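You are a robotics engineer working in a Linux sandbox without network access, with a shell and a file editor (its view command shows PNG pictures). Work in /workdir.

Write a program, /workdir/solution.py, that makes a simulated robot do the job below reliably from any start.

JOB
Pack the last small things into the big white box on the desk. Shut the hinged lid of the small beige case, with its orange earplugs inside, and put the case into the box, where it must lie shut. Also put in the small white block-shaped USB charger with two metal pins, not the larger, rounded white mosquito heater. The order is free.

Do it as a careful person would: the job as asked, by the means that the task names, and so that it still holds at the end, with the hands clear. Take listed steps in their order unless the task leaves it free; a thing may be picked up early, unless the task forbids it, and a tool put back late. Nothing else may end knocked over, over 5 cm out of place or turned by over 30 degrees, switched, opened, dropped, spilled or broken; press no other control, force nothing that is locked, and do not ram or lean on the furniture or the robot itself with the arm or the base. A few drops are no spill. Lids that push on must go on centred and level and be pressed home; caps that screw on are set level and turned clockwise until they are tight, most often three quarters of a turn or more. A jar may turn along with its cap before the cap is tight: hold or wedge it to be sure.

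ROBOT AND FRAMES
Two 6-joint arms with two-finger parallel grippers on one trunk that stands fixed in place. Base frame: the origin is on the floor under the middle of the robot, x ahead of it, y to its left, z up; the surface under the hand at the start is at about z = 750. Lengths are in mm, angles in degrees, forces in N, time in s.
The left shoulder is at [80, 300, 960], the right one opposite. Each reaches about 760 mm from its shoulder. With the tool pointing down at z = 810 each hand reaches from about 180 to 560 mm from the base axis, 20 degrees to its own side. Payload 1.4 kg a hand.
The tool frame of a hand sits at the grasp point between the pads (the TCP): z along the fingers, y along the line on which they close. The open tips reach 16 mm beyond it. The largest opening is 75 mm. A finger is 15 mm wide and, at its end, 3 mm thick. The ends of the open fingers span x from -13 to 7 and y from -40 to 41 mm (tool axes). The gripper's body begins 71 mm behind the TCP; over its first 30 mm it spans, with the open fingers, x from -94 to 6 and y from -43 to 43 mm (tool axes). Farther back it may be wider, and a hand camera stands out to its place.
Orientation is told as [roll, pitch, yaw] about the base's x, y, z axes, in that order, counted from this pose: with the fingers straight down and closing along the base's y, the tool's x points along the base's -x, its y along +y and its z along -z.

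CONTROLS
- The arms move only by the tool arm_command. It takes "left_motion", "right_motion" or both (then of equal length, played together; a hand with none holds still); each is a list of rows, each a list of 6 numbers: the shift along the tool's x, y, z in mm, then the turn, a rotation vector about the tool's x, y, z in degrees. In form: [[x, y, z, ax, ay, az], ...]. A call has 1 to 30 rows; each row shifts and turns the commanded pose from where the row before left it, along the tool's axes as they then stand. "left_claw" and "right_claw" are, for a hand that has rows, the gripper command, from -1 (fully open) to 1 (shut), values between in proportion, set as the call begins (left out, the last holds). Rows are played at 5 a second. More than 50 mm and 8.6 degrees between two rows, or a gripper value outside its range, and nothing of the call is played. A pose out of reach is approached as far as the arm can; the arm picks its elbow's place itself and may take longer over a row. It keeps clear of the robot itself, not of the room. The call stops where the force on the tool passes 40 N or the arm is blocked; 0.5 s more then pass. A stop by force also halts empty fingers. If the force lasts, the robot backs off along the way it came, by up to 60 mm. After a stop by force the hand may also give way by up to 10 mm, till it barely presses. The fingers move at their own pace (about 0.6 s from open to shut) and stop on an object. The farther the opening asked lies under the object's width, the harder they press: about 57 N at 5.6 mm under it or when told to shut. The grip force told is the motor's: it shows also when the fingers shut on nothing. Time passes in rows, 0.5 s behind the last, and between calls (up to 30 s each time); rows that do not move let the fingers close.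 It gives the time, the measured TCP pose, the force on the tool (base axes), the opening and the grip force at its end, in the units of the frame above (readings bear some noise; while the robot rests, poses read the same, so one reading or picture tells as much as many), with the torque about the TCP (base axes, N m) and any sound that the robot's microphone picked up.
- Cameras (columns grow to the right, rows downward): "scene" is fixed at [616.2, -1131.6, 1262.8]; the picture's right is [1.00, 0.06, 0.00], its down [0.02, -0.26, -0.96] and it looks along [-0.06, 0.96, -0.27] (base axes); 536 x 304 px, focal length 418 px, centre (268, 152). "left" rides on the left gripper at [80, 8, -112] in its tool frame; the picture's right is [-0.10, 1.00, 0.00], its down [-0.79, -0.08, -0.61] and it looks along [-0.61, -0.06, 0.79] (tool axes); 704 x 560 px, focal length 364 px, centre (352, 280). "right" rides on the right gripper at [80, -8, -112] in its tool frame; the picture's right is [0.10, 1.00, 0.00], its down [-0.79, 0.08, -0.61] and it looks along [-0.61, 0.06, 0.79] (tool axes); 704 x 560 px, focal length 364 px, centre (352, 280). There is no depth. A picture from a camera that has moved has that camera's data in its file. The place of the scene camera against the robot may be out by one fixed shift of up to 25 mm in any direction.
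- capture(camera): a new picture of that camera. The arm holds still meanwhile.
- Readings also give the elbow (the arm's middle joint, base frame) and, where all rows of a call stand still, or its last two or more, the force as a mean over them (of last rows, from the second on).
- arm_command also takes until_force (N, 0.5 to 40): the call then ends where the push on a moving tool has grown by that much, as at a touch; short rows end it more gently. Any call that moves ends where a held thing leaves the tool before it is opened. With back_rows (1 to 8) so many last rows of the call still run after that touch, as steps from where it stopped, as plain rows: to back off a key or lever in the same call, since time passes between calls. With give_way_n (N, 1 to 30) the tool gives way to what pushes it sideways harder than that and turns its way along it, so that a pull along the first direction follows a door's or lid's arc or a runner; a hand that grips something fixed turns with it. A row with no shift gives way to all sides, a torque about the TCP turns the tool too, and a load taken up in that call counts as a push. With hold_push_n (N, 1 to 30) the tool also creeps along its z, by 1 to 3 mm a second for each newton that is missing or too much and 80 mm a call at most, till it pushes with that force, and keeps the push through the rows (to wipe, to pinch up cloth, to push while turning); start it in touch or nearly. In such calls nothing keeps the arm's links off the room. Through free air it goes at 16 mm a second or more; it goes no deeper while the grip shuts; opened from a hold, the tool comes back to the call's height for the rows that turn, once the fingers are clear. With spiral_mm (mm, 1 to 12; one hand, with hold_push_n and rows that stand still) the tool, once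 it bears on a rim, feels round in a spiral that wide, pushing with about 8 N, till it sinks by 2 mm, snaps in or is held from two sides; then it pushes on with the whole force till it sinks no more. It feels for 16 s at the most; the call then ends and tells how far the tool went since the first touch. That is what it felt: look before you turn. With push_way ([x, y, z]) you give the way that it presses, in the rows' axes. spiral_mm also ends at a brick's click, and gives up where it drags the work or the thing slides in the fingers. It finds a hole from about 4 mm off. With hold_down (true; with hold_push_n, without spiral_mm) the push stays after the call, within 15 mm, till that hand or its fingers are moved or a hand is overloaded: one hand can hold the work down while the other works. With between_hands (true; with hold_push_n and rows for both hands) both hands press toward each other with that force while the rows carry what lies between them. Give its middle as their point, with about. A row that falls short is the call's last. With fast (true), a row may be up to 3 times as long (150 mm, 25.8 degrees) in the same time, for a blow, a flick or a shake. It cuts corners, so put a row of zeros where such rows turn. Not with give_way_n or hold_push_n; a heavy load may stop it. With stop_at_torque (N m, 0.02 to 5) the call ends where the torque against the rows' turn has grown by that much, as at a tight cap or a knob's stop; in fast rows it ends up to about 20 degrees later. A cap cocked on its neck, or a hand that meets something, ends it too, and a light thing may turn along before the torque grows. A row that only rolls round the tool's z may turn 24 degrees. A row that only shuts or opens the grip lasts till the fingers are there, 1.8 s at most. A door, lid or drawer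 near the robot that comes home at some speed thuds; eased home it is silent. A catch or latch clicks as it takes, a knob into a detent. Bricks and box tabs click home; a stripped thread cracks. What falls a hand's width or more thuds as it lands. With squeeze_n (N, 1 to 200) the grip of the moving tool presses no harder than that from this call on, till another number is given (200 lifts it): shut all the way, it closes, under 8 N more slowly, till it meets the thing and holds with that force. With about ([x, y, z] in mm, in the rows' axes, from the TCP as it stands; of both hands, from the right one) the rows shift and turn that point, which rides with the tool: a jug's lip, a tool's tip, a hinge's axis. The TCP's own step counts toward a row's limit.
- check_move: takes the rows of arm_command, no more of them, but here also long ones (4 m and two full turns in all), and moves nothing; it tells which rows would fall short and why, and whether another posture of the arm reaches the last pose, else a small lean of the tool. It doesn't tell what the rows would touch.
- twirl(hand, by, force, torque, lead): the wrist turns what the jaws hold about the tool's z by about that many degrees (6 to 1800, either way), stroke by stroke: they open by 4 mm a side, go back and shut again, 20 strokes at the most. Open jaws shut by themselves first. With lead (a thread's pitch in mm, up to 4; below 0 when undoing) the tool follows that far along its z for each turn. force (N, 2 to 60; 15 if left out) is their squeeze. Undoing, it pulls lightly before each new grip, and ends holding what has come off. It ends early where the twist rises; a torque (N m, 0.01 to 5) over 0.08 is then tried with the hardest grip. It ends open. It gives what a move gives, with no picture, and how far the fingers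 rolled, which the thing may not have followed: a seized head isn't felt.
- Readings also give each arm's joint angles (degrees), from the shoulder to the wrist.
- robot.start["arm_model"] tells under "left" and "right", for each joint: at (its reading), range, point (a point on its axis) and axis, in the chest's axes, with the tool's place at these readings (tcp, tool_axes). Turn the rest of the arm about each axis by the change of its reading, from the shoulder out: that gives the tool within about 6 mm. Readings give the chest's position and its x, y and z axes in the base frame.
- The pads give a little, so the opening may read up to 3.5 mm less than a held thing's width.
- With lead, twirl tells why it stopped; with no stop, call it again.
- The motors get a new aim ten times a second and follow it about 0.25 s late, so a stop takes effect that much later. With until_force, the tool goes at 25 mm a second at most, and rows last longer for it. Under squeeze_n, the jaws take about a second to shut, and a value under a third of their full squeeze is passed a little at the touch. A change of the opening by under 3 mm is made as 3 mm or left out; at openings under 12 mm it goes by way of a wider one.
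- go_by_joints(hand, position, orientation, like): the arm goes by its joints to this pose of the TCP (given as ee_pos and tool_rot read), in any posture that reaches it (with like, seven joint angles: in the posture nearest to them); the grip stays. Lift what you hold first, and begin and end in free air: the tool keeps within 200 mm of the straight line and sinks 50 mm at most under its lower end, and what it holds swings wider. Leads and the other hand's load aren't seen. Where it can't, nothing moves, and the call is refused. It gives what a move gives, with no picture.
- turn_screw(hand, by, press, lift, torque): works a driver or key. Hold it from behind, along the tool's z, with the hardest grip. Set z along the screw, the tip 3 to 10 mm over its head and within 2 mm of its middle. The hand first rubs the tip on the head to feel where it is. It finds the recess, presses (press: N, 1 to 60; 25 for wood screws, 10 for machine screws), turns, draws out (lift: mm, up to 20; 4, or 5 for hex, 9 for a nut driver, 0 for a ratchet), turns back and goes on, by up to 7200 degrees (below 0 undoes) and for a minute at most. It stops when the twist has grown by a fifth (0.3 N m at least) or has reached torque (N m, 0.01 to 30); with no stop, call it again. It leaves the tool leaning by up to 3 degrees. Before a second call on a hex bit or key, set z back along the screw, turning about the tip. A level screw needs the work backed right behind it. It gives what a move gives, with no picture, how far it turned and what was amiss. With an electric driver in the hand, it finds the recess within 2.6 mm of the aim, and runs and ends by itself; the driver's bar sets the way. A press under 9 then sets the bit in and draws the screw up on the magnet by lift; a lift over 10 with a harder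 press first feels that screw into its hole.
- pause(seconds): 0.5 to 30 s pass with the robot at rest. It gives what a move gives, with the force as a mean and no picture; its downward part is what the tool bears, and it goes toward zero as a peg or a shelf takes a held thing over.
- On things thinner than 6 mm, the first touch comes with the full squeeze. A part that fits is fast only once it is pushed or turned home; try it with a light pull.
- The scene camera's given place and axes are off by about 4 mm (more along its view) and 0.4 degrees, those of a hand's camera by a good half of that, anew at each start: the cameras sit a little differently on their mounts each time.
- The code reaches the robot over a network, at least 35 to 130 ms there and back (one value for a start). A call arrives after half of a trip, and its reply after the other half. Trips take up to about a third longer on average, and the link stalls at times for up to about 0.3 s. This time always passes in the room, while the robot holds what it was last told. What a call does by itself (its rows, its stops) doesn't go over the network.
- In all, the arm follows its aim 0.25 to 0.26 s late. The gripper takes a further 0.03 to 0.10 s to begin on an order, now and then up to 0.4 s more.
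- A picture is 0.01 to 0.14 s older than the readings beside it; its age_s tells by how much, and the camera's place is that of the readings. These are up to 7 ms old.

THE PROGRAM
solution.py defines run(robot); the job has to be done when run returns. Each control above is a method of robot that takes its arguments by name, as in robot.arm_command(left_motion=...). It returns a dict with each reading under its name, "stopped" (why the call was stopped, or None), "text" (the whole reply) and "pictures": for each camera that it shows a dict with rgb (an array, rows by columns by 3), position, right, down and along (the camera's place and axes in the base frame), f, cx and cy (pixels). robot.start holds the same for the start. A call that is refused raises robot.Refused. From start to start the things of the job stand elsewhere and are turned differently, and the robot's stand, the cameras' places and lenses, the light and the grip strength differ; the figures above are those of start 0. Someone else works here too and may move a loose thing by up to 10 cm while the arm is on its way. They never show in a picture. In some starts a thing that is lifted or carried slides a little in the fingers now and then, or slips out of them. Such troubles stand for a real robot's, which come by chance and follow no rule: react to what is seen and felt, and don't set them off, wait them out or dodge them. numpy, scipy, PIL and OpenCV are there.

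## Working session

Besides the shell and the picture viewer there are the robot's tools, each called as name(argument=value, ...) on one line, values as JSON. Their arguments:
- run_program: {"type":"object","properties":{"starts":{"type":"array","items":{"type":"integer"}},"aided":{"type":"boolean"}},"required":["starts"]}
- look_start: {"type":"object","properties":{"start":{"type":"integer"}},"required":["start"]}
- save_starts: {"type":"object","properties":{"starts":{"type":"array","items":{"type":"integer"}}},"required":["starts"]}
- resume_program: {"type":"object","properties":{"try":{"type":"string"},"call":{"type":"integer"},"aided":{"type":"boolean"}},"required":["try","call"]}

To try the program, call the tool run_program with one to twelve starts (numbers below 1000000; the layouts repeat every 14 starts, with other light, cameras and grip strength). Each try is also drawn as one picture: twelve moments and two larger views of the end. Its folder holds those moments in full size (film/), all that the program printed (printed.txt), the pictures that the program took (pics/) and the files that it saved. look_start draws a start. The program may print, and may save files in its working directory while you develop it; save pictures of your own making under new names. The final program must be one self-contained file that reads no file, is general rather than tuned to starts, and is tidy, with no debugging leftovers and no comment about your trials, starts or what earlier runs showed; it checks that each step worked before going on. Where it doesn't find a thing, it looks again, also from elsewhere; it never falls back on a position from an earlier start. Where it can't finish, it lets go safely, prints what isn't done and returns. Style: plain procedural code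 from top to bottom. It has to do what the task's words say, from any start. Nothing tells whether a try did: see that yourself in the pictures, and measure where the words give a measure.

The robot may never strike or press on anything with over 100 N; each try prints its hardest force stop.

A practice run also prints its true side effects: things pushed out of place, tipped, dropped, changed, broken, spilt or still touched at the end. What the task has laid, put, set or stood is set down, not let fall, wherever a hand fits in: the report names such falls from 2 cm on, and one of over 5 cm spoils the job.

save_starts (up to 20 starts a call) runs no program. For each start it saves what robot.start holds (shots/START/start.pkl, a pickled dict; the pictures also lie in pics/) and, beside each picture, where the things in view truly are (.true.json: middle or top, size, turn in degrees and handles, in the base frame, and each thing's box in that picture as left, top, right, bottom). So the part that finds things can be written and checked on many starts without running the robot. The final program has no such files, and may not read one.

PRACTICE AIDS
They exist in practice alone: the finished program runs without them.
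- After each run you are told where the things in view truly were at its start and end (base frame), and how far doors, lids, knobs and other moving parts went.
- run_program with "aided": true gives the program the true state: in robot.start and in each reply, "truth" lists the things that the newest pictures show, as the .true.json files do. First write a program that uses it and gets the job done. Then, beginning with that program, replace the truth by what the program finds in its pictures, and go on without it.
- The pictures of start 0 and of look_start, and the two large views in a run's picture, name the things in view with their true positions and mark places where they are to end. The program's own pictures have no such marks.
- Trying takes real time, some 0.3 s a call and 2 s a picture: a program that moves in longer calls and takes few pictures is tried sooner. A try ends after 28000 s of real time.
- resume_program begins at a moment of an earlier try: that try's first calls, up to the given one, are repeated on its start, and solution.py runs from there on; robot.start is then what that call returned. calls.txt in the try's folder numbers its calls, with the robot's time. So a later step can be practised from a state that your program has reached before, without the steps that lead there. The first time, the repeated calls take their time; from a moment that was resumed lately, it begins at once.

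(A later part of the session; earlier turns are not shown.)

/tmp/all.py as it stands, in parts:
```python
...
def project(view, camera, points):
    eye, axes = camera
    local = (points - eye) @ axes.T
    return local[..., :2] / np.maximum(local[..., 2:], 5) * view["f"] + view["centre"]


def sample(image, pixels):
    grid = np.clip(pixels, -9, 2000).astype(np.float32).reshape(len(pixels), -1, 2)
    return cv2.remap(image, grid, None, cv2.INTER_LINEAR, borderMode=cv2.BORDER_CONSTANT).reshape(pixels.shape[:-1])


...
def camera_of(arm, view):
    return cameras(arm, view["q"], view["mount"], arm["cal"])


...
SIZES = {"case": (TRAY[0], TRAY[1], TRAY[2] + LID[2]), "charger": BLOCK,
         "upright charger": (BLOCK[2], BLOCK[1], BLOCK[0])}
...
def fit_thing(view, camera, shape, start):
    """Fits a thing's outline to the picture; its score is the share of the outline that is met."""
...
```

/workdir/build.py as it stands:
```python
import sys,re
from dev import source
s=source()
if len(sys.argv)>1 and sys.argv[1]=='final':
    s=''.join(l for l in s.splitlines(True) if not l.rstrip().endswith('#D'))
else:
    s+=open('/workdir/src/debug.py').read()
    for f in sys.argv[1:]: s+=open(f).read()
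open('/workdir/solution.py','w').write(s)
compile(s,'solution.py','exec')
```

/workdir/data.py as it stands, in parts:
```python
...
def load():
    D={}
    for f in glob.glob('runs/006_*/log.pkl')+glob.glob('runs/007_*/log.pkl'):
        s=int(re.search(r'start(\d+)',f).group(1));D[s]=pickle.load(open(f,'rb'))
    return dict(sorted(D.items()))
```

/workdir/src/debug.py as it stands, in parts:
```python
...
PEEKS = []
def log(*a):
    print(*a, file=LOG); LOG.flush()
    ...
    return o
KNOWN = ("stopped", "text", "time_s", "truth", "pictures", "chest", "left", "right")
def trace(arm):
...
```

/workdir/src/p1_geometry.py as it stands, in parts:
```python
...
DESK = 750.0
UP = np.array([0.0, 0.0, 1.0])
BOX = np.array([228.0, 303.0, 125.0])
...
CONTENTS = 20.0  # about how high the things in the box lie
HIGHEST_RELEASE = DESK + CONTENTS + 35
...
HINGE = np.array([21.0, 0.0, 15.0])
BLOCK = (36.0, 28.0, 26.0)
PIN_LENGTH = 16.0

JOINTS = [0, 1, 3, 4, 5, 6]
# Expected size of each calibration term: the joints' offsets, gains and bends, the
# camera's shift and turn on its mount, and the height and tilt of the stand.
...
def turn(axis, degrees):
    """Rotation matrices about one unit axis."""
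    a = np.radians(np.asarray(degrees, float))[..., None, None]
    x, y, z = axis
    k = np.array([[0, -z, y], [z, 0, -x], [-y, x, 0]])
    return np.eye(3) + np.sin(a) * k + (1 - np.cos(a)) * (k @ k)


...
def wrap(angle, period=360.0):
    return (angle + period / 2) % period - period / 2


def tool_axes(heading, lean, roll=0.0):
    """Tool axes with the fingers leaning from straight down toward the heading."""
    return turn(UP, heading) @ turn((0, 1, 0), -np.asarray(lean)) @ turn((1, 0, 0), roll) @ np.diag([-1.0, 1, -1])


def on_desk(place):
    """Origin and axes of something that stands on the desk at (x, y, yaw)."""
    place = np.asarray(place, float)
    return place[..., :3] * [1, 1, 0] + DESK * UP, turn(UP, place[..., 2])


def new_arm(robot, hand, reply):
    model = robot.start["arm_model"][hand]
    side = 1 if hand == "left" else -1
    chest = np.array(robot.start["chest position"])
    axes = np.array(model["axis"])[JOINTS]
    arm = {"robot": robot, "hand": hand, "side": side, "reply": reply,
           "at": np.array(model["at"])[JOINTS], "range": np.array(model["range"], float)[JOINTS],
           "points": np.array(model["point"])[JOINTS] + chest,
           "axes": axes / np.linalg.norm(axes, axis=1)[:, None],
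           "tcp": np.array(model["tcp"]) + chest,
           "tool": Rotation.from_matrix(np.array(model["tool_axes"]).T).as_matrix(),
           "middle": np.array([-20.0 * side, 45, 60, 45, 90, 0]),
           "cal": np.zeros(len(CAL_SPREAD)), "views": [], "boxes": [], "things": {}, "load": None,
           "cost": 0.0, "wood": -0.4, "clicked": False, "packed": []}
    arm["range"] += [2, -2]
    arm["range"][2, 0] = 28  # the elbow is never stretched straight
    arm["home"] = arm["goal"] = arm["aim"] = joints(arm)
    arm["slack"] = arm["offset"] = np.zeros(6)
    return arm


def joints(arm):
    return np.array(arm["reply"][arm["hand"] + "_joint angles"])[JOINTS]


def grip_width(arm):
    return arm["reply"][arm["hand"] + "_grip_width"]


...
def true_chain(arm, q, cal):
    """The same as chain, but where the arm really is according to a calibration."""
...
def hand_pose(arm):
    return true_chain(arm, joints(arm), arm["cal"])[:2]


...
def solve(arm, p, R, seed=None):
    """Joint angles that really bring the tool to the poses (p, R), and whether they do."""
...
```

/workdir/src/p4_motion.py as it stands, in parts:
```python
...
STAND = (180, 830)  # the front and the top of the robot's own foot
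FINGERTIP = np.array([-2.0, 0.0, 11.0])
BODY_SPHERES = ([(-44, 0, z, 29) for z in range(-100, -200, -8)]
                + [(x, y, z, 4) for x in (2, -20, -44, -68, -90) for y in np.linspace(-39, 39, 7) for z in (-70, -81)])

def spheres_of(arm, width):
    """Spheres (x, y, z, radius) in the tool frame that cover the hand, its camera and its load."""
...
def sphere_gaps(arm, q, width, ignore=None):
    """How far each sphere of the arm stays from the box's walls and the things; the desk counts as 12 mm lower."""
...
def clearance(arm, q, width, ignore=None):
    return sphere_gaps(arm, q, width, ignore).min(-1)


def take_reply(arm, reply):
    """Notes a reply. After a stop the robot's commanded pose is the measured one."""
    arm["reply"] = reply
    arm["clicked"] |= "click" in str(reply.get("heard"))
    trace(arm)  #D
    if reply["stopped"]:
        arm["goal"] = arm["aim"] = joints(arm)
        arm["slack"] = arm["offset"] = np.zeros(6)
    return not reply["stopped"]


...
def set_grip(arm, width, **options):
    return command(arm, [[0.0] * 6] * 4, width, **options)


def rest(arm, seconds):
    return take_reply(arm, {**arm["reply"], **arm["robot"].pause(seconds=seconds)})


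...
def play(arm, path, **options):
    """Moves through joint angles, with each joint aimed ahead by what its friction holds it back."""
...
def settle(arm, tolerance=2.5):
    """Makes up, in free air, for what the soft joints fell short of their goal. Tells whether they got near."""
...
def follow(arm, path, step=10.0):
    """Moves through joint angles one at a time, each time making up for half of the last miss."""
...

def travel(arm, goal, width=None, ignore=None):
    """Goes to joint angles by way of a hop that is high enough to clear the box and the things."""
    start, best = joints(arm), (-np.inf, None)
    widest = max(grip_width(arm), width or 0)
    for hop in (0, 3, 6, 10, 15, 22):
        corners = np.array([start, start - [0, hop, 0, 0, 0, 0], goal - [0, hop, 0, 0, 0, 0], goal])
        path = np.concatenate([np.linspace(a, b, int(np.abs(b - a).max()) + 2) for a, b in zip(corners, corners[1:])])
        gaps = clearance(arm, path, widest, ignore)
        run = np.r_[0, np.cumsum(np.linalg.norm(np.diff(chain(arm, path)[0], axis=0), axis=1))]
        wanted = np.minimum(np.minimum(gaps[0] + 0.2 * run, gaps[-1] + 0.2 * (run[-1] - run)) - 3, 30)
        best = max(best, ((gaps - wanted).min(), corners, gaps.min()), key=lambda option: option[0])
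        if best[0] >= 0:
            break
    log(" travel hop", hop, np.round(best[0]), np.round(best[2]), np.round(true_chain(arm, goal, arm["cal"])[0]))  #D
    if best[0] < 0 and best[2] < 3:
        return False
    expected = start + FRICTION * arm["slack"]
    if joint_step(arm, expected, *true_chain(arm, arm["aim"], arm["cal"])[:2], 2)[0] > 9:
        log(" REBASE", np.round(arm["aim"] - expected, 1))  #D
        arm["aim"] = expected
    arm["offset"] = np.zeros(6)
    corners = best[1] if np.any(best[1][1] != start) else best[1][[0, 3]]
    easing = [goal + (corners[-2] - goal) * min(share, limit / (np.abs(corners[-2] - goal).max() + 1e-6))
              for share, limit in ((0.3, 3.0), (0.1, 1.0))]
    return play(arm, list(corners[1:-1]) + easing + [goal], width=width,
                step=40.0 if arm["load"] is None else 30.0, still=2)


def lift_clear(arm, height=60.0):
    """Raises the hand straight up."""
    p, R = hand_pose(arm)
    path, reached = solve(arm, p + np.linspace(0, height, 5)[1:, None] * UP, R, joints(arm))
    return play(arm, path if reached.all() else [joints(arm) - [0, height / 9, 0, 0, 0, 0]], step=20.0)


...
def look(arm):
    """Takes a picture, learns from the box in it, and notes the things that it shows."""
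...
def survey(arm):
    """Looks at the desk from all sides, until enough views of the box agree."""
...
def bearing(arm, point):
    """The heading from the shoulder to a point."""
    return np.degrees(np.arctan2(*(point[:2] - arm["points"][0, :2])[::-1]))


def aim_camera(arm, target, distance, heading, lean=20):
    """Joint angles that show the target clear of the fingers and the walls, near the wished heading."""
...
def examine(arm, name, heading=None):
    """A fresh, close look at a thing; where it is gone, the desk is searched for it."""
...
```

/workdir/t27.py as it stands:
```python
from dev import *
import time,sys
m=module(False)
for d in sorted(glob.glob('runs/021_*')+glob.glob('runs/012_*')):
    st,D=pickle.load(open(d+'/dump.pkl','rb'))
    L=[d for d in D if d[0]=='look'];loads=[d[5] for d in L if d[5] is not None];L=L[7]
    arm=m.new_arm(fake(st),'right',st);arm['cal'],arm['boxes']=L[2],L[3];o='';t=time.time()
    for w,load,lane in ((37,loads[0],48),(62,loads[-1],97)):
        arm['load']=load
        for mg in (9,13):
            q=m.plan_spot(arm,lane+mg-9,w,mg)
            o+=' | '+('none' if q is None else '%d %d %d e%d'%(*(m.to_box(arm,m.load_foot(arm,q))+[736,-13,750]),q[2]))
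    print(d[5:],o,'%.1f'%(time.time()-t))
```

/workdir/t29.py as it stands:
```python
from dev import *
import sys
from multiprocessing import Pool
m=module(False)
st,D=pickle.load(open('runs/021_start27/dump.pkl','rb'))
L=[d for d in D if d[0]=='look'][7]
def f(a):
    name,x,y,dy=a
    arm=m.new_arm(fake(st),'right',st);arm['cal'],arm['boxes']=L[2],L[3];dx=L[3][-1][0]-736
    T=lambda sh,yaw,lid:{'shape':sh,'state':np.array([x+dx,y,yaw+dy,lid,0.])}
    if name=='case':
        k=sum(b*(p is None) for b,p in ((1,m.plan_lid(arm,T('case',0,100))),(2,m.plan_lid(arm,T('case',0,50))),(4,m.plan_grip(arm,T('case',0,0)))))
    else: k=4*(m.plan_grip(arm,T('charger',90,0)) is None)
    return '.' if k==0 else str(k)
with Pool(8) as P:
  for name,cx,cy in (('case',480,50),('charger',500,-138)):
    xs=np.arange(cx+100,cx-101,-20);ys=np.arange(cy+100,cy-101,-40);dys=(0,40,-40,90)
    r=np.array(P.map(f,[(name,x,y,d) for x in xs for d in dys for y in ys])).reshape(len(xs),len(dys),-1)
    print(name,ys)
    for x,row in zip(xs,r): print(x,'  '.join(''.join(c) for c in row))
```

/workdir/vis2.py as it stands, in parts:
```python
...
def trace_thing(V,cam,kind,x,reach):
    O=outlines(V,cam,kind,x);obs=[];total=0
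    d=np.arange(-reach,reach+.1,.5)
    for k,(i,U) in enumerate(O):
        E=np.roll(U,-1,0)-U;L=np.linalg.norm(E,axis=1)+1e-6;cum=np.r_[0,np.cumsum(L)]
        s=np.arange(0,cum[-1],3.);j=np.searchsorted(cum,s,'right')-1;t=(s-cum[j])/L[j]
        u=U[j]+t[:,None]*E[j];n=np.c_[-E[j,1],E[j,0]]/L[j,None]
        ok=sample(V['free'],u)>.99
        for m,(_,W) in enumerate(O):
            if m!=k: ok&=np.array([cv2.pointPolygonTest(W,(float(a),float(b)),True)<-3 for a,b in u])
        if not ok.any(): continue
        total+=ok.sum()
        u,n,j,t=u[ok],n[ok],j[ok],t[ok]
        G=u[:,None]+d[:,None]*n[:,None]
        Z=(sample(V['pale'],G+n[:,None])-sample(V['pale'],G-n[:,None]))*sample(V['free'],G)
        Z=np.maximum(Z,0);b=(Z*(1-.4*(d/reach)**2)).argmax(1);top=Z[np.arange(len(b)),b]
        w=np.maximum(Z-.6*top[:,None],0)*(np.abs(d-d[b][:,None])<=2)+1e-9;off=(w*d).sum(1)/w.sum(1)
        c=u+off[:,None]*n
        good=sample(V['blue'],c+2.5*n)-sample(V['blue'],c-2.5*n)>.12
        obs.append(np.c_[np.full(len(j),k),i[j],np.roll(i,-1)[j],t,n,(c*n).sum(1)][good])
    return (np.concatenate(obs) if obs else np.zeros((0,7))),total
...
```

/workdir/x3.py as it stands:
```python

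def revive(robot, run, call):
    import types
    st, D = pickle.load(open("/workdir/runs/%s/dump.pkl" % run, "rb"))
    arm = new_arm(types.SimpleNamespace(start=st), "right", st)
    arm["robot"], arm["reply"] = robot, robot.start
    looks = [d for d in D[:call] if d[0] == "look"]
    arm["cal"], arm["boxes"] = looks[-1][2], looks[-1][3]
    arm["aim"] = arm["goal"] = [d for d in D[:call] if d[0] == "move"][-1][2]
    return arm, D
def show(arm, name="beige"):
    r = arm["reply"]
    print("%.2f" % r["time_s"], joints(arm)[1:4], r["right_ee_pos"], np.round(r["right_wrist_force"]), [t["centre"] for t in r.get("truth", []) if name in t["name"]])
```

```bash
cd /workdir; cat > src/p5_task.py <<'E'
# ---------------------------------------------------------------- shutting the lid

def still_there(arm, name, thing):
    """A last look from above a thing. Gives its best known state, or None if it has moved."""
    view = look(arm)
    seen = view["things"].get(name)
    if seen is None or seen["score"] < 0.8:
        seen = fit_thing(view, camera_of(arm, view), thing["shape"], thing["state"])
    change = seen["state"] - thing["state"]
    log(" still there", np.round(change, 1), np.round(seen["score"], 2))  #D
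    if seen["score"] < 0.3 or np.linalg.norm(change[:2]) > 10 or abs(wrap(change[2], 180)) > 12:
        return None
    arm["things"][name] = seen if seen["score"] > 0.8 and seen["shape"] == thing["shape"] else thing
    return arm["things"][name]


def plan_lid(arm, case):
    """A path of the shut fingertips that comes down behind the lid and follows it round its hinge.

    An upright lid is only tipped over, by its top, as the light case slides away from a push
    lower down. Fingers that overhang it would press on its edge and jam it, so they lean along
    the hinge or away from the lid where the arm can reach that.
    """
    origin, axes = on_desk(case["state"][:3])
    lid = max(case["state"][3], 0)
    last, radius = (52, 35) if lid > 72 else (0, 28)
    angles = np.radians(np.r_[lid, np.linspace(lid, last, int((lid - last) / 14) + 2)])
    above = np.r_[np.interp(lid, [30, 90], [22, 30]), [11] * (len(angles) - 1)]
    arc = np.c_[above * np.sin(angles) - radius * np.cos(angles), 0 * angles,
                above * np.cos(angles) + radius * np.sin(angles)]
    arc[0, 2] = max(arc[0, 2], arc[1, 2])
    tips = (HINGE + arc) @ axes.T + origin + np.clip(case["state"][4], -3, 3) * UP
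    tips = np.r_[[np.r_[tips[0, :2], DESK + 85]], tips]
    turns, leans, rolls = np.mgrid[-180:180:15, 10:41:10, -15:16:15].reshape(3, -1)
    R = tool_axes(case["state"][2] + turns, leans, rolls)[:, None]
    q, reached = solve(arm, tips - R @ FINGERTIP, R)
    overhang = np.degrees(np.arcsin(R[:, 0, :, 2] @ axes[:, 0]))
    cost = (np.maximum(overhang, 0) / 5 * (lid > 60) + leans / 20 + np.abs(rolls) / 15
            + np.maximum(45 - q[..., 2].min(1), 0) / 10)
    cost[~reached.all(1) | (clearance(arm, q, 0, "case").min(1) < 8)] = np.inf
    best = cost.argmin()
    log(" lid plan", turns[best], leans[best], rolls[best], np.round(overhang[best]), np.round(cost[best], 1), np.round(q[best][:, 2].min()))  #D
    return (q[best], last) if cost[best] < 7.5 else None


def push_lid(arm, case, plan):
    """One stroke on the lid. Where that lays the lid down, it is pressed till its catch clicks."""
    path, last = plan
    if not (travel(arm, path[0], 0) and settle(arm, 4) and still_there(arm, "case", case)):
        return
    arm["clicked"] = False
    if play(arm, path[1:2], step=12.0) and settle(arm, 3.5) and follow(arm, path[2:], 8.0) and last == 0:
        p, R = true_chain(arm, path[-1], arm["cal"])[:2]
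        for q in solve(arm, p - np.outer([6, 12, 20, 30], UP), R, path[-1])[0]:
            if arm["clicked"] or not play(arm, [q], step=8.0):
                break
    lift_clear(arm, 50)
    arm["things"]["case"] = dict(case, state=np.r_[case["state"][:3], last, 0])


# ---------------------------------------------------------------- picking up

def plan_grip(arm, thing, rough=False):
    """Joint angles from above a thing down to a grip across it, and the width of that grip.

    The hand leans as it will in the box, so that the thing arrives there level. A rough grip,
    which only serves to shift the thing on the desk, may also be askew and off the middle.
    """
    size, state = SIZES[thing["shape"]], thing["state"]
    sides = [0, 180] if (thing["shape"] == "charger" and not rough) or state[3] > SHUT else [0, 180, 90, -90]
    options = np.meshgrid(sides, [41, 35, 28, 20, 10, 0, -10, -20], [0, -22, 22][:1 + 2 * rough], [0, 9][:1 + rough])
    turns, leans, twists, backs = np.reshape(options, (4, -1))
    over_pins = (turns % 180 != 0) & (thing["shape"] == "charger")
    widths = np.where(turns % 180 == 0, size[1], size[0] + PIN_LENGTH * over_pins)
    R = tool_axes(state[2] + turns + twists, leans)[:, None]
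    pads = (np.r_[state[:2], DESK + np.clip(state[4], -4, 5) + size[2] - 4.5 - 2 * (state[3] > SHUT)]
            - backs[:, None] * turn(UP, state[2] + turns)[..., 0])
    q, reached = solve(arm, pads[:, None] + np.outer([58, 32, 16, 0], UP) - R @ PAD, R)
    name = thing["shape"].split()[-1]
    gaps = np.array([clearance(arm, path, min(width + 26, 75), name).min() for path, width in zip(q, widths)])
    cost = (-leans / 10 + (turns % 180 != 0) * 1.5 + np.maximum(12 - gaps, 0) / 3
            + 5 * over_pins + np.abs(twists) / 4 + backs / 3)
    cost[~reached.all(1) | (gaps < 4)] = np.inf
    best = cost.argmin()
    log(" grip plan", turns[best], leans[best], twists[best], backs[best], np.round(cost[best], 1), np.round(gaps[best]))  #D
    return (q[best], widths[best]) if np.isfinite(cost[best]) else None


def holds(arm):
    return arm["load"] is not None and grip_width(arm) > 15


def pick_up(arm, name, thing, rough=False):
    """Grips a thing and lifts it. Tells whether it is held."""
    plan = plan_grip(arm, thing, rough)
    if plan is None or not travel(arm, plan[0][0], min(plan[1] + 26, 75)):
        return False
    thing = still_there(arm, name, thing)
    plan = thing and plan_grip(arm, thing, rough)
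    if plan is None:
        return False
    path, width = plan
    if not (travel(arm, path[1], min(width + 26, 75), name) and settle(arm)
            and play(arm, path[2:], step=10.0) and settle(arm)):
        lift_clear(arm)
        return False
    set_grip(arm, 0, squeeze_n=35)
    set_grip(arm, 0)
    p, R = hand_pose(arm)
    origin, axes = on_desk(thing["state"][:3])
    size = np.add(SIZES[thing["shape"]], [2 * PIN_LENGTH * (thing["shape"] == "charger"), 0, 0])
    block = np.mgrid[-0.5:0.6:0.5, -0.5:0.6:0.5, 0:2].reshape(3, -1).T * size
    arm["load"], arm["way down"] = (block @ axes.T + origin + thing["state"][4] * UP - p) @ R, path
    if not (holds(arm) and (rough or abs(grip_width(arm) + 1.5 - width) < 7)):
        release(arm)
        return False
    del arm["things"][name]
    if play(arm, path[-2::-1], step=15.0) and holds(arm):
        return True
    set_down(arm)
    return False


def release(arm):
    set_grip(arm, min(grip_width(arm) + 20, 75))
    arm["load"] = None
    lift_clear(arm)


def set_down(arm):
    """Sets what the hand still holds on the desk, where it came from unless another way down was chosen."""
    for _ in range(3):
        if holds(arm) and travel(arm, arm["way down"][0]):
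            settle(arm)
            play(arm, arm["way down"][1:], step=10.0)
            release(arm)
    if not holds(arm):
        arm["load"] = None


def shift_to_middle(arm, name, thing):
    """Moves a thing that lies awkwardly toward the open desk before the box. Tells whether it had hold of it."""
    if not pick_up(arm, name, thing, rough=True):
        return False
    foot, heading, _ = near_wall(arm)
    p, R = true_chain(arm, arm["way down"], arm["cal"])[:2]
    places = foot + np.mgrid[-170:-109:30, -150:61:30, :1].reshape(3, -1).T @ turn(UP, heading).T
    shifts = places - on_desk(thing["state"][:3])[0]
    shifts = shifts[np.linalg.norm(shifts, axis=1) > 40]
    paths, reached = solve(arm, p + shifts[:, None], R, arm["way down"])
    room = clearance(arm, paths[:, :3], 75).min(1)
    cost = np.where(reached.all(1) & (room > 20), np.linalg.norm(shifts, axis=1), np.inf)
    if np.isfinite(cost).any():
        arm["way down"] = paths[cost.argmin()]
    log(" shift", np.round(shifts[cost.argmin()]), np.round(cost.min()))  #D
    set_down(arm)
    arm["things"][name] = dict(thing, state=thing["state"] + np.r_[shifts[cost.argmin(), :2], 0, 0, 0])
    return True


# ---------------------------------------------------------------- setting down in the box

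def near_wall(arm):
    """The middle of the foot of the wall that faces the robot, its inward heading and its length."""
    box = arm["boxes"][-1]
    k = int(np.round(wrap(-box[2]) / 90)) % 4
    heading = wrap(box[2] + 90 * k)
    return on_desk(box)[0] - turn(UP, heading)[:, 0] * BOX[k % 2] / 2, heading, BOX[1 - k % 2]


def way_in(spot):
    """Joint angles from over the rim down to the spot: the shoulder lowers the hand and the wrist keeps its lean."""
    return spot + np.outer([14, 11.5, 9, 7, 5, 3.5, 2.2, 1, 0], [0, -1, 0, 1, 0, 0])


def load_foot(arm, q):
    """The middle of the underside of the load."""
    p, R = true_chain(arm, q, arm["cal"])[:2]
    return p + R @ arm["load"][::2].mean(0)


def plan_spot(arm, lane, width, margin):
    """Joint angles that bring the load low in the box, a lane's distance from the wall on the arm's side.

    The hand dips in with the near wall between its body and its camera; the margin is for its
    front part. Where reach is to spare, the elbow bends more and the margin grows.
    """
    foot, heading, length = near_wall(arm)
    frame = turn(UP, heading)
    along = arm["side"] * (length / 2 - lane)
    front = np.r_[spheres_of(arm, width)[:, 2] > -95, [False] * 5]

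    def limits(x):
        q, spare = x[:6], x[6]
        gaps = sphere_gaps(arm, way_in(q)[4:], width).min(0) - np.where(front, margin + spare, 7)
        slant = 100 * true_chain(arm, q, arm["cal"])[1][2, 1]
        depth, aside, height = (load_foot(arm, q) - foot) @ frame - [55, along, CONTENTS]
        return np.r_[gaps, depth, height, 1 - aside, 1 + aside, 14 - slant, 14 + slant]

    def cost(x):
        drop = load_foot(arm, x[:6])[2] - DESK - CONTENTS
        return (drop ** 2 / 16 - 0.45 * x[2] - 0.5 * x[6]) / 20

    def improve(x):
        bounds = np.clip(x[:6, None] + [-9, 9], arm["range"][:, :1], arm["range"][:, 1:])
        return minimize(cost, x, method="SLSQP", bounds=[*bounds, (0, 4)],
                        constraints={"type": "ineq", "fun": limits}, options={"maxiter": 40, "ftol": 1e-3}).x

    leans, depths, heights = np.mgrid[42:63:4, 60:100:6, 50:85:8].reshape(3, -1)
    seeds = solve(arm, foot + np.c_[depths, along + 0 * leans, heights] @ frame.T, tool_axes(heading, leans))[0]
    seeds = sorted(np.c_[seeds, 0 * leans], key=lambda x: load_foot(arm, x[:6])[2] - 4 * min(limits(x).min(), 0))
    for x in sorted((improve(improve(seed)) for seed in seeds[:3]), key=cost):
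        log("  spot", np.round(load_foot(arm, x[:6])), np.round(x), np.round(limits(x).min(), 1))  #D
        if (limits(x).min() > -1 and load_foot(arm, x[:6])[2] < HIGHEST_RELEASE - 3
                and clearance(arm, way_in(x[:6]), width).min() > 2):
            return x[:6]
    return None


def sight_rim(arm, spot):
    """Measures the box afresh from a little way before the spot and from right above it.

    Tells whether it was seen there, standing where it was thought to be.
    """
    stand, seen = len(arm["boxes"]), False
    p, R = true_chain(arm, way_in(spot)[0], arm["cal"])[:2]
    frame = turn(UP, near_wall(arm)[1])
    before = solve(arm, p + frame @ [-100, 0, 45], turn(frame[:, 1], 6) @ R, spot)[0]
    for q in (before, way_in(spot)[0] + [0, -2, 0, 2, 0, 0]):
        if not (travel(arm, q) and rest(arm, 1.0) and holds(arm)):
            return False
        seen = look(arm)["box seen"] or seen
        if len(arm["boxes"]) != stand:
            return False
    return seen


def lower_in(arm, spot, width):
    """Lowers the load from over the rim to the spot and lets go, unless the hand is held up too high."""
    path = way_in(spot)
    heights = true_chain(arm, path, arm["cal"])[0][:, 2]
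    log(" entry", np.round(true_chain(arm, path[[0, 4, 8]], arm["cal"])[0]).tolist(), np.round(clearance(arm, path, width)), np.round(spot))  #D
    free = follow(arm, path[1:], 5.0)
    for _ in range(3):
        if not (rest(arm, 1.0) and free and holds(arm)) or hand_pose(arm)[0][2] < heights[-1] + 4:
            break
        free = follow(arm, path[-1:], 5.0)
    height = hand_pose(arm)[0][2]
    log(" down", free, np.round(hand_pose(arm)[0], 1), np.round(clearance(arm, joints(arm), width), 1))  #D
    arrived = not holds(arm) or (height < heights[-1] + 15 and load_foot(arm, joints(arm))[2] < HIGHEST_RELEASE)
    if arrived:
        set_grip(arm, width)
        arm["load"] = None
    for _ in range(3):
        if follow(arm, path[heights > hand_pose(arm)[0][2] + 5][::-1], 8.0):
            break
    return arrived


def put_in_box(arm, lane):
    """Carries the load into the box and sets it down. Tells whether it left the hand in there."""
    width, margin = min(grip_width(arm) + 9, 75), 9
    for _ in range(5):
        spot = plan_spot(arm, lane + margin - 9, width, margin) if holds(arm) else None
        if spot is None:
            break
        spot = plan_spot(arm, lane + margin - 9, width, margin) if sight_rim(arm, spot) else None
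        if spot is not None and travel(arm, way_in(spot)[0]) and rest(arm, 1.0) and holds(arm):
            if lower_in(arm, spot, width):
                return True
            margin += 4
    return False


def peek(arm, earlier=None):
    """The floor of the box as seen from above, as a map of colours with 2 mm to the pixel."""
    foot, heading, _ = near_wall(arm)
    if earlier and earlier["stand"] == len(arm["boxes"]):
        q = earlier["q"]
    else:
        q = aim_camera(arm, foot + turn(UP, heading) @ [105, 95 * arm["side"], 25], 260, heading - 120 * arm["side"], 0)
    if q is None or not travel(arm, q, 0):
        return None
    view = look(arm)
    origin, axes = on_desk(arm["boxes"][-1])
    half = BOX / 2 - 8
    grid = np.mgrid[-half[0]:half[0]:2, -half[1]:half[1]:2, 20:21][..., 0].transpose(1, 2, 0)
    pixels = project(view, camera_of(arm, view), grid @ axes.T + origin)
    colours = np.stack([sample(cv2.GaussianBlur(layer, (0, 0), 1.5), pixels) for layer in cv2.split(view["rgb"])], -1)
    return {"q": q, "stand": len(arm["boxes"]), "colours": np.log(colours + 10),
            "shown": sample(view["free"], pixels) > 0.99}


def news_in_box(arm, before):
    """The areas (mm2) of what has come into the box since an earlier peek, and of what is orange in that."""
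    after = peek(arm, before)
    if before is None or after is None:
        return 0, 0
    shown = before["shown"] & after["shown"]
    shifts = np.mgrid[-4:5, -4:5].reshape(2, -1).T
    changes = [after["colours"] - np.roll(before["colours"], shift, (0, 1)) for shift in shifts]
    changes = [np.abs(change - np.median(change[shown], axis=0)).max(-1) * shown for change in changes]
    new = cv2.morphologyEx(np.uint8(min(changes, key=np.sum) > 0.09), cv2.MORPH_OPEN, np.ones((5, 5), np.uint8)) > 0
    redness = after["colours"][..., 0] - after["colours"][..., 1]
    orange = new & (redness > np.median(redness[shown]) + 0.4)
    log(" news", 4 * new.sum(), 4 * orange.sum())  #D
    PEEKS.append((before, after, new))  #D
    return 4 * new.sum(), 4 * orange.sum()


# ---------------------------------------------------------------- the job

def park(arm):
    set_down(arm)
    for _ in range(3):
        if travel(arm, arm["home"], None if holds(arm) else 75):
            break
        lift_clear(arm)


def fetch(arm, helper, name):
    """The other hand brings a thing that the packing hand cannot see or get at. Tells whether it found it."""
    park(arm)
    helper["things"] = dict(arm["things"])
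    thing = examine(helper, name) if len(helper["views"]) >= 5 or survey(helper) else None
    if thing:
        shift_to_middle(helper, name, thing)
        arm["things"][name] = helper["things"].get(name, thing)
    park(helper)
    return thing is not None


def pack(arm, helper, name):
    """Gets one thing into the box, trying again after whatever goes wrong. Gives what is amiss, or None."""
    before, heading, presses, carried, placed = peek(arm), None, 0, False, False
    for _ in range(14):
        thing = examine(arm, name, heading)
        if thing is None:
            new, orange = news_in_box(arm, before) if carried else (0, 0)
            if placed or new > 400:
                return "the case lies open in the box" if name == "case" and orange > 150 else None
            if not fetch(arm, helper, name):
                return f"the {name} was not found"
            continue
        to_shut = name == "case" and (thing["state"][3] > SHUT or (not arm["clicked"] and presses < 2))
        plan = plan_lid(arm, thing) if to_shut else plan_grip(arm, thing)
        if plan is None:
            if plan_grip(arm, thing, rough=True):
                shift_to_middle(arm, name, thing)
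            else:
                fetch(arm, helper, name)
        elif to_shut:
            presses += thing["state"][3] <= SHUT
            push_lid(arm, thing, plan)
            heading = bearing(arm, thing["state"])
            heading += wrap(thing["state"][2] + 90 - heading, 180)
        elif pick_up(arm, name, thing):
            carried, placed = True, put_in_box(arm, LANES[name])
            set_down(arm)
            new, orange = news_in_box(arm, before) if placed else (0, 0)
            if new > 400 and name not in arm["things"]:
                return "the case lies open in the box" if name == "case" and orange > 150 else None
    return f"the {name} is not in the box"


def run(robot):
    arm, helper = new_arm(robot, "right"), new_arm(robot, "left")
    amiss = {name: f"the {name} is not in the box" for name in LANES}
    try:
        if survey(arm):
            for name in LANES:
                amiss[name] = pack(arm, helper, name)
        else:
            amiss["box"] = "the box was not found"
    except robot.Refused as refusal:
        amiss["refusal"] = f"the robot refused a move ({refusal})"
    park(helper)
    park(arm)
    faults = [fault for fault in amiss.values() if fault]
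    print("Not done: " + "; ".join(faults) if faults else "The charger and the shut case are in the box.")
E
python3 - <<'E'
s=open('/workdir/src/p1_geometry.py').read()
s=s.replace('def new_arm(robot, hand, reply):','def new_arm(robot, hand):').replace('"reply": reply','"reply": robot.start').replace(', "packed": []','')
s=s.replace('PIN_LENGTH = 16.0\n','''PIN_LENGTH = 16.0
SHUT = 7.0  # the lid's angle up to which it looks shut
LANES = {"charger": 48.0, "case": 97.0}  # how far from the box's side wall each is set down
''')
open('/workdir/src/p1_geometry.py','w').write(s)
s=open('/workdir/src/p4_motion.py').read()
s=s.replace('FINGERTIP = np.array([-2.0, 0.0, 11.0])\n','FINGERTIP = np.array([-2.0, 0.0, 11.0])\nPAD = np.array([-2.0, 0.0, 7.0])\n')
s=s.replace('''        arm["slack"] = arm["offset"] = np.zeros(6)
    return not reply["stopped"]''','''        arm["slack"] = arm["offset"] = np.zeros(6)
        if arm["goal"][2] < 38 and "force" in reply["stopped"]:
            arm["range"][2, 0] = min(arm["range"][2, 0] + 4, 40)
    return not reply["stopped"]''').replace('''"""Notes a reply. After a stop the robot's commanded pose is the measured one."""''','''"""Notes a reply. After a stop the robot's commanded pose is the measured one.

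    An arm that is too straight overrates forces, so after such a stop the elbow is kept more bent.
    """''')
s=s.replace('''def travel(arm, goal, width=None, ignore=None):
    """Goes to joint angles by way of a hop that is high enough to clear the box and the things."""
    start, best = joints(arm), (-np.inf, None)
''','''def travel(arm, goal, width=None, ignore=None):
    """Goes to joint angles by way of a hop that is high enough to clear the box and the things."""
    start, best = joints(arm), (-np.inf, None)
''')
open('/workdir/src/p4_motion.py','w').write(s)
import re,glob
for f in ('t27.py','t29.py','x3.py'):
    s=open('/workdir/'+f).read().replace("'right',st)","'right')").replace('"right", st)','"right")');open('/workdir/'+f,'w').write(s)
E
sed -i 's/plan_spot(arm,lane+mg-9,w,mg)/plan_spot(arm,lane+mg-9,w,mg)/' t27.py; OMP_NUM_THREADS=1 python3 t27.py | tail -8; python3 build.py
```

```text
021_start11  | 721 -115 788 e28 | 725 -111 790 e28 | 720 -68 793 e28 | 725 -64 798 e28 2.7
021_start2  | 703 -115 771 e42 | 710 -111 771 e42 | 703 -68 776 e44 | 703 -64 777 e32 2.3
021_start23  | 714 -115 776 e35 | 720 -111 781 e36 | 711 -68 781 e31 | 716 -64 786 e30 2.4
021_start24  | 710 -115 772 e32 | 718 -111 780 e37 | 711 -68 780 e28 | 717 -64 787 e28 2.5
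021_start25  | 722 -115 783 e28 | 724 -111 785 e28 | 720 -68 788 e28 | 725 -64 792 e28 2.5
021_start26  | 721 -115 775 e34 | 725 -111 779 e36 | 714 -68 782 e28 | 720 -64 788 e29 2.3
021_start27  | 719 -115 785 e28 | 723 -111 787 e28 | 719 -68 789 e28 | 724 -64 793 e28 2.3
021_start28  | 714 -115 771 e46 | 714 -111 771 e37 | 707 -68 776 e40 | 710 -64 780 e34 2.1
```

run_program(starts=[2,30,31,32,33,34,35,36])

```text
start 2: the program ran to its end; ended at 204 s after 121 calls; force stops 0; side effects: none; picture: runs/022_start2/film.png
truly, at the start (base frame, mm): earplug case lid middle [508.0, 50.0, 785.0], turned to 100.0 degrees (shut 0.0, open 115.0); beige earplug case middle [480.0, 50.0, 757.0], turned -90.0 degrees; big white box middle [736.0, -13.0, 812.0], turned -91.0 degrees; white usb charger middle [500.0, -130.0, 763.0], turned -89.0 degrees; orange earplug middle [474.0, 50.0, 759.0], turned 0.0 degrees; orange earplug middle [486.0, 50.0, 759.0], turned -179.0 degrees; white carton of cotton pads middle [668.0, 122.0, 762.0], turned -91.0 degrees; flat white carton of floss middle [733.0, 121.0, 758.0], turned -91.0 degrees; thick white supply flex middle [614.0, 612.0, 738.0]
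truly, at the end (base frame, mm): earplug case lid middle [708.0, -63.0, 781.0], turned to -0.0 degrees (shut 0.0, open 115.0); beige earplug case middle [709.0, -60.0, 771.0], turned -84.0 degrees; big white box middle [735.0, -17.0, 812.0], turned -91.0 degrees; white carton of cotton pads middle [667.0, 119.0, 762.0], turned -91.0 degrees; orange earplug middle [704.0, -69.0, 769.0], turned -12.0 degrees; orange earplug middle [698.0, -60.0, 772.0], turned -104.0 degrees; flat white carton of floss middle [732.0, 117.0, 758.0], turned -91.0 degrees; thick white supply flex middle [614.0, 612.0, 738.0]
truly, parts that move: earplug case lid turns from 0 (shut) to 115 (open) degrees: 100 at the start, -0 to 100 on the way, -0 at the end
The charger and the shut case are in the box.

start 30: the program ran to its end; ended at 218 s after 126 calls; force stops 0; side effects: none; picture: runs/022_start30/film.png
truly, at the start (base frame, mm): earplug case lid middle [508.0, 50.0, 785.0], turned to 100.0 degrees (shut 0.0, open 115.0); beige earplug case middle [480.0, 50.0, 757.0], turned -90.0 degrees; big white box middle [736.0, -13.0, 812.0], turned -91.0 degrees; white usb charger middle [500.0, -130.0, 763.0], turned -89.0 degrees; orange earplug middle [474.0, 50.0, 759.0], turned 0.0 degrees; orange earplug middle [486.0, 50.0, 759.0], turned -179.0 degrees; white carton of cotton pads middle [668.0, 122.0, 762.0], turned -91.0 degrees; flat white carton of floss middle [733.0, 121.0, 758.0], turned -91.0 degrees; pale pouch with a shower cap middle [686.0, -49.0, 759.0]; thick white supply flex middle [614.0, 612.0, 738.0]; slim white toothbrush carton middle [739.0, 53.0, 762.0], turned -91.0 degrees; cap of the shampoo tube middle [722.0, 21.0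, 767.0], turned -92.0 degrees
truly, at the end (base frame, mm): earplug case lid middle [732.0, -74.0, 779.0], turned to -0.0 degrees (shut 0.0, open 115.0); beige earplug case middle [729.0, -72.0, 768.0], turned -89.0 degrees; big white box middle [736.0, -13.0, 812.0], turned -91.0 degrees; white carton of cotton pads middle [668.0, 122.0, 762.0], turned -91.0 degrees; flat white carton of floss middle [733.0, 121.0, 758.0], turned -91.0 degrees; pale pouch with a shower cap middle [686.0, -50.0, 759.0]; thick white supply flex middle [614.0, 612.0, 738.0]; orange earplug middle [739.0, -81.0, 766.0], turned 153.0 degrees; orange earplug middle [737.0, -68.0, 769.0], turned 155.0 degrees; slim white toothbrush carton middle [739.0, 53.0, 762.0], turned -91.0 degrees; cap of the shampoo tube middle [722.0, 21.0, 767.0], turned -92.0 degrees
truly, parts that move: earplug case lid turns from 0 (shut) to 115 (open) degrees: 100 at the start, -0 to 100 on the way, -0 at the end
The charger and the shut case are in the box.

start 31: the program ran to its end; ended at 224 s after 125 calls; force stops 0; side effects: none; picture: runs/022_start31/film.png
truly, at the start (base frame, mm): earplug case lid middle [508.0, 50.0, 785.0], turned to 100.0 degrees (shut 0.0, open 115.0); beige earplug case middle [480.0, 50.0, 757.0], turned -90.0 degrees; big white box middle [736.0, -13.0, 812.0], turned -91.0 degrees; white usb charger middle [500.0, -130.0, 763.0], turned -89.0 degrees; orange earplug middle [474.0, 50.0, 759.0], turned 0.0 degrees; orange earplug middle [486.0, 50.0, 759.0], turned -179.0 degrees; white carton of cotton pads middle [668.0, 122.0, 762.0], turned -91.0 degrees; flat white carton of floss middle [733.0, 121.0, 758.0], turned -91.0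 degrees; thick white supply flex middle [614.0, 612.0, 738.0]; slim white toothbrush carton middle [739.0, 53.0, 762.0], turned -91.0 degrees
truly, at the end (base frame, mm): earplug case lid middle [706.0, -64.0, 789.0], turned to -0.0 degrees (shut 0.0, open 115.0); beige earplug case middle [712.0, -64.0, 781.0], turned -88.0 degrees; big white box middle [736.0, -13.0, 812.0], turned -91.0 degrees; white carton of cotton pads middle [668.0, 122.0, 762.0], turned -91.0 degrees; orange earplug middle [705.0, -69.0, 778.0], turned -17.0 degrees; flat white carton of floss middle [733.0, 121.0, 758.0], turned -91.0 degrees; orange earplug middle [702.0, -56.0, 776.0], turned 177.0 degrees; thick white supply flex middle [614.0, 612.0, 738.0]; slim white toothbrush carton middle [739.0, 53.0, 762.0], turned -91.0 degrees
truly, parts that move: earplug case lid turns from 0 (shut) to 115 (open) degrees: 100 at the start, -0 to 100 on the way, -0 at the end; red switch of the socket block turns from -12 (shut) to 12 (open) degrees: -12 at the start, -12 to -12 on the way, -12 at the end
The charger and the shut case are in the box.

start 32: the program ran to its end; ended at 233 s after 127 calls; force stops 0; side effects: none; picture: runs/022_start32/film.png
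truly, at the start (base frame, mm): earplug case lid middle [508.0, 50.0, 785.0], turned to 100.0 degrees (shut 0.0, open 115.0); beige earplug case middle [480.0, 50.0, 757.0], turned -90.0 degrees; big white box middle [736.0, -13.0, 812.0], turned -91.0 degrees; white usb charger middle [500.0, -130.0, 763.0], turned -89.0 degrees; orange earplug middle [474.0, 50.0, 759.0], turned 0.0 degrees; orange earplug middle [486.0, 50.0, 759.0], turned -179.0 degrees; white carton of cotton pads middle [668.0, 122.0, 762.0], turned -91.0 degrees; flat white carton of floss middle [733.0, 121.0, 758.0], turned -91.0 degrees; thick white supply flex middle [614.0, 612.0, 738.0]; slim white toothbrush carton middle [739.0, 53.0, 762.0], turned -91.0 degrees
truly, at the end (base frame, mm): earplug case lid middle [739.0, -66.0, 777.0], turned to -0.0 degrees (shut 0.0, open 115.0); beige earplug case middle [736.0, -66.0, 767.0], turned -87.0 degrees; big white box middle [736.0, -13.0, 812.0], turned -91.0 degrees; white carton of cotton pads middle [668.0, 122.0, 762.0], turned -91.0 degrees; flat white carton of floss middle [733.0, 121.0, 758.0], turned -91.0 degrees; thick white supply flex middle [614.0, 612.0, 738.0]; orange earplug middle [747.0, -74.0, 765.0], turned 129.0 degrees; orange earplug middle [742.0, -62.0, 766.0], turned -31.0 degrees; slim white toothbrush carton middle [739.0, 53.0, 762.0], turned -91.0 degrees
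truly, parts that move: earplug case lid turns from 0 (shut) to 115 (open) degrees: 100 at the start, -0 to 100 on the way, -0 at the end; red switch of the socket block turns from -12 (shut) to 12 (open) degrees: -12 at the start, -12 to -12 on the way, -12 at the end
The charger and the shut case are in the box.

start 33: the program ran to its end; ended at 224 s after 124 calls; force stops 0; side effects: none; picture: runs/022_start33/film.png
truly, at the start (base frame, mm): earplug case lid middle [508.0, 50.0, 785.0], turned to 100.0 degrees (shut 0.0, open 115.0); beige earplug case middle [480.0, 50.0, 757.0], turned -90.0 degrees; big white box middle [736.0, -13.0, 812.0], turned -91.0 degrees; white usb charger middle [500.0, -130.0, 763.0], turned -89.0 degrees; orange earplug middle [474.0, 50.0, 759.0], turned 0.0 degrees; orange earplug middle [486.0, 50.0, 759.0], turned -179.0 degrees; white carton of cotton pads middle [668.0, 122.0, 762.0], turned -91.0 degrees; thick white supply flex middle [614.0, 612.0, 738.0]
truly, at the end (base frame, mm): earplug case lid middle [743.0, -60.0, 776.0], turned to -0.0 degrees (shut 0.0, open 115.0); beige earplug case middle [740.0, -61.0, 766.0], turned -77.0 degrees; big white box middle [736.0, -13.0, 812.0], turned -91.0 degrees; white carton of cotton pads middle [668.0, 122.0, 762.0], turned -91.0 degrees; thick white supply flex middle [614.0, 612.0, 738.0]; orange earplug middle [753.0, -67.0, 765.0], turned 176.0 degrees
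truly, parts that move: earplug case lid turns from 0 (shut) to 115 (open) degrees: 100 at the start, -0 to 100 on the way, -0 at the end; red switch of the socket block turns from -12 (shut) to 12 (open) degrees: -12 at the start, -12 to -12 on the way, -12 at the end
The charger and the shut case are in the box.

start 34: the program ran to its end; ended at 236 s after 126 calls; force stops 0; side effects: none; picture: runs/022_start34/film.png
truly, at the start (base frame, mm): earplug case lid middle [508.0, 50.0, 785.0], turned to 100.0 degrees (shut 0.0, open 115.0); beige earplug case middle [480.0, 50.0, 757.0], turned -90.0 degrees; big white box middle [736.0, -13.0, 812.0], turned -91.0 degrees; white usb charger middle [500.0, -130.0, 763.0], turned -89.0 degrees; orange earplug middle [474.0, 50.0, 759.0], turned 0.0 degrees; orange earplug middle [486.0, 50.0, 759.0], turned -179.0 degrees; white carton of cotton pads middle [668.0, 122.0, 762.0], turned -91.0 degrees; flat white carton of floss middle [733.0, 121.0, 758.0], turned -91.0 degrees; thick white supply flex middle [614.0, 612.0, 738.0]
truly, at the end (base frame, mm): earplug case lid middle [745.0, -61.0, 776.0], turned to -0.0 degrees (shut 0.0, open 115.0); beige earplug case middle [742.0, -61.0, 766.0], turned -86.0 degrees; big white box middle [736.0, -13.0, 812.0], turned -91.0 degrees; white carton of cotton pads middle [668.0, 122.0, 762.0], turned -91.0 degrees; flat white carton of floss middle [733.0, 121.0, 758.0], turned -91.0 degrees; thick white supply flex middle [614.0, 612.0, 738.0]; orange earplug middle [754.0, -69.0, 764.0], turned 166.0 degrees; orange earplug middle [749.0, -57.0, 765.0], turned 165.0 degrees
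truly, parts that move: earplug case lid turns from 0 (shut) to 115 (open) degrees: 100 at the start, -0 to 100 on the way, -0 at the end
The charger and the shut case are in the box.

start 35: the program ran to its end; ended at 242 s after 128 calls; force stops 0; side effects: none; picture: runs/022_start35/film.png
truly, at the start (base frame, mm): earplug case lid middle [508.0, 50.0, 785.0], turned to 100.0 degrees (shut 0.0, open 115.0); beige earplug case middle [480.0, 50.0, 757.0], turned -90.0 degrees; big white box middle [736.0, -13.0, 812.0], turned -91.0 degrees; white usb charger middle [500.0, -130.0, 763.0], turned -89.0 degrees; orange earplug middle [474.0, 50.0, 759.0], turned 0.0 degrees; orange earplug middle [486.0, 50.0, 759.0], turned -179.0 degrees; white carton of cotton pads middle [668.0, 122.0, 762.0], turned -91.0 degrees; flat white carton of floss middle [733.0, 121.0, 758.0], turned -91.0 degrees; thick white supply flex middle [614.0, 612.0, 738.0]; slim white toothbrush carton middle [739.0, 53.0, 762.0], turned -91.0 degrees
truly, at the end (base frame, mm): earplug case lid middle [739.0, -59.0, 777.0], turned to -0.0 degrees (shut 0.0, open 115.0); beige earplug case middle [735.0, -60.0, 767.0], turned -79.0 degrees; big white box middle [736.0, -13.0, 812.0], turned -91.0 degrees; white carton of cotton pads middle [668.0, 122.0, 762.0], turned -91.0 degrees; flat white carton of floss middle [733.0, 121.0, 758.0], turned -91.0 degrees; thick white supply flex middle [614.0, 612.0, 738.0]; slim white toothbrush carton middle [739.0, 53.0, 762.0], turned -91.0 degrees; orange earplug middle [747.0, -67.0, 765.0], turned -178.0 degrees; orange earplug middle [741.0, -55.0, 766.0], turned -45.0 degrees
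truly, parts that move: earplug case lid turns from 0 (shut) to 115 (open) degrees: 100 at the start, -0 to 100 on the way, -0 at the end; red switch of the socket block turns from -12 (shut) to 12 (open) degrees: -12 at the start, -12 to -12 on the way, -12 at the end
The charger and the shut case are in the box.

start 36: the program ran to its end; ended at 229 s after 121 calls; force stops 0; side effects: none; picture: runs/022_start36/film.png
truly, at the start (base frame, mm): earplug case lid middle [508.0, 50.0, 785.0], turned to 100.0 degrees (shut 0.0, open 115.0); beige earplug case middle [480.0, 50.0, 757.0], turned -90.0 degrees; big white box middle [736.0, -13.0, 812.0], turned -91.0 degrees; white usb charger middle [500.0, -130.0, 763.0], turned -89.0 degrees; orange earplug middle [474.0, 50.0, 759.0], turned 0.0 degrees; orange earplug middle [486.0, 50.0, 759.0], turned -179.0 degrees; white carton of cotton pads middle [668.0, 122.0, 762.0], turned -91.0 degrees; flat white carton of floss middle [733.0, 121.0, 758.0], turned -91.0 degrees; thick white supply flex middle [614.0, 612.0, 738.0]
truly, at the end (base frame, mm): earplug case lid middle [701.0, -74.0, 789.0], turned to -0.0 degrees (shut 0.0, open 115.0); beige earplug case middle [709.0, -74.0, 783.0], turned -87.0 degrees; big white box middle [736.0, -13.0, 812.0], turned -91.0 degrees; white carton of cotton pads middle [668.0, 122.0, 762.0], turned -91.0 degrees; orange earplug middle [703.0, -83.0, 779.0], turned 67.0 degrees; orange earplug middle [700.0, -70.0, 775.0], turned -137.0 degrees; flat white carton of floss middle [733.0, 121.0, 758.0], turned -91.0 degrees; thick white supply flex middle [614.0, 612.0, 738.0]
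truly, parts that move: earplug case lid turns from 0 (shut) to 115 (open) degrees: 100 at the start, -0 to 100 on the way, -0 at the end; red switch of the socket block turns from -12 (shut) to 12 (open) degrees: -12 at the start, -12 to -12 on the way, -12 at the end
The charger and the shut case are in the box.
```

```bash
cd /workdir; python3 sm.py 022; cat > pk.py <<'E'
import sys,glob,cv2,numpy as np
ims=[]
for d in sys.argv[1:]:
    f=sorted(glob.glob(d+'/pics/*_right.png'))[-1]
    im=cv2.imread(f)[:330,130:620];im=np.uint8(np.clip(im*(200/np.percentile(im,97)),0,255))
    ims.append(cv2.putText(cv2.resize(im,None,fx=.75,fy=.75,interpolation=cv2.INTER_AREA),d.split('_')[1],(3,16),0,.5,(0,255,255)))
while len(ims)%4: ims.append(ims[0]*0)
cv2.imwrite('m.png',np.concatenate([np.concatenate(ims[i:i+4],1) for i in range(0,len(ims),4)],0))
E
python3 pk.py runs/022_*
```

```text
start2 t204 lid2 grip3 entry2  | | news ['5352 0', '5868 0']
start30 t217 lid2 grip3 entry2  | | news ['3416 0', '8476 0']
start31 t224 lid2 grip3 entry2  | | news ['3100 0', '4756 0']
start32 t233 lid2 grip3 entry2  | | news ['3576 0', '6840 0']
start33 t223 lid2 grip3 entry2  | | news ['3844 0', '7640 0']
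start34 t235 lid2 grip3 entry2  | | news ['5188 0', '5256 0']
start35 t241 lid2 grip3 entry2  | | news ['4012 0', '4308 0']
start36 t228 lid2 grip3 entry2  | | news ['4624 0', '6500 84']
```

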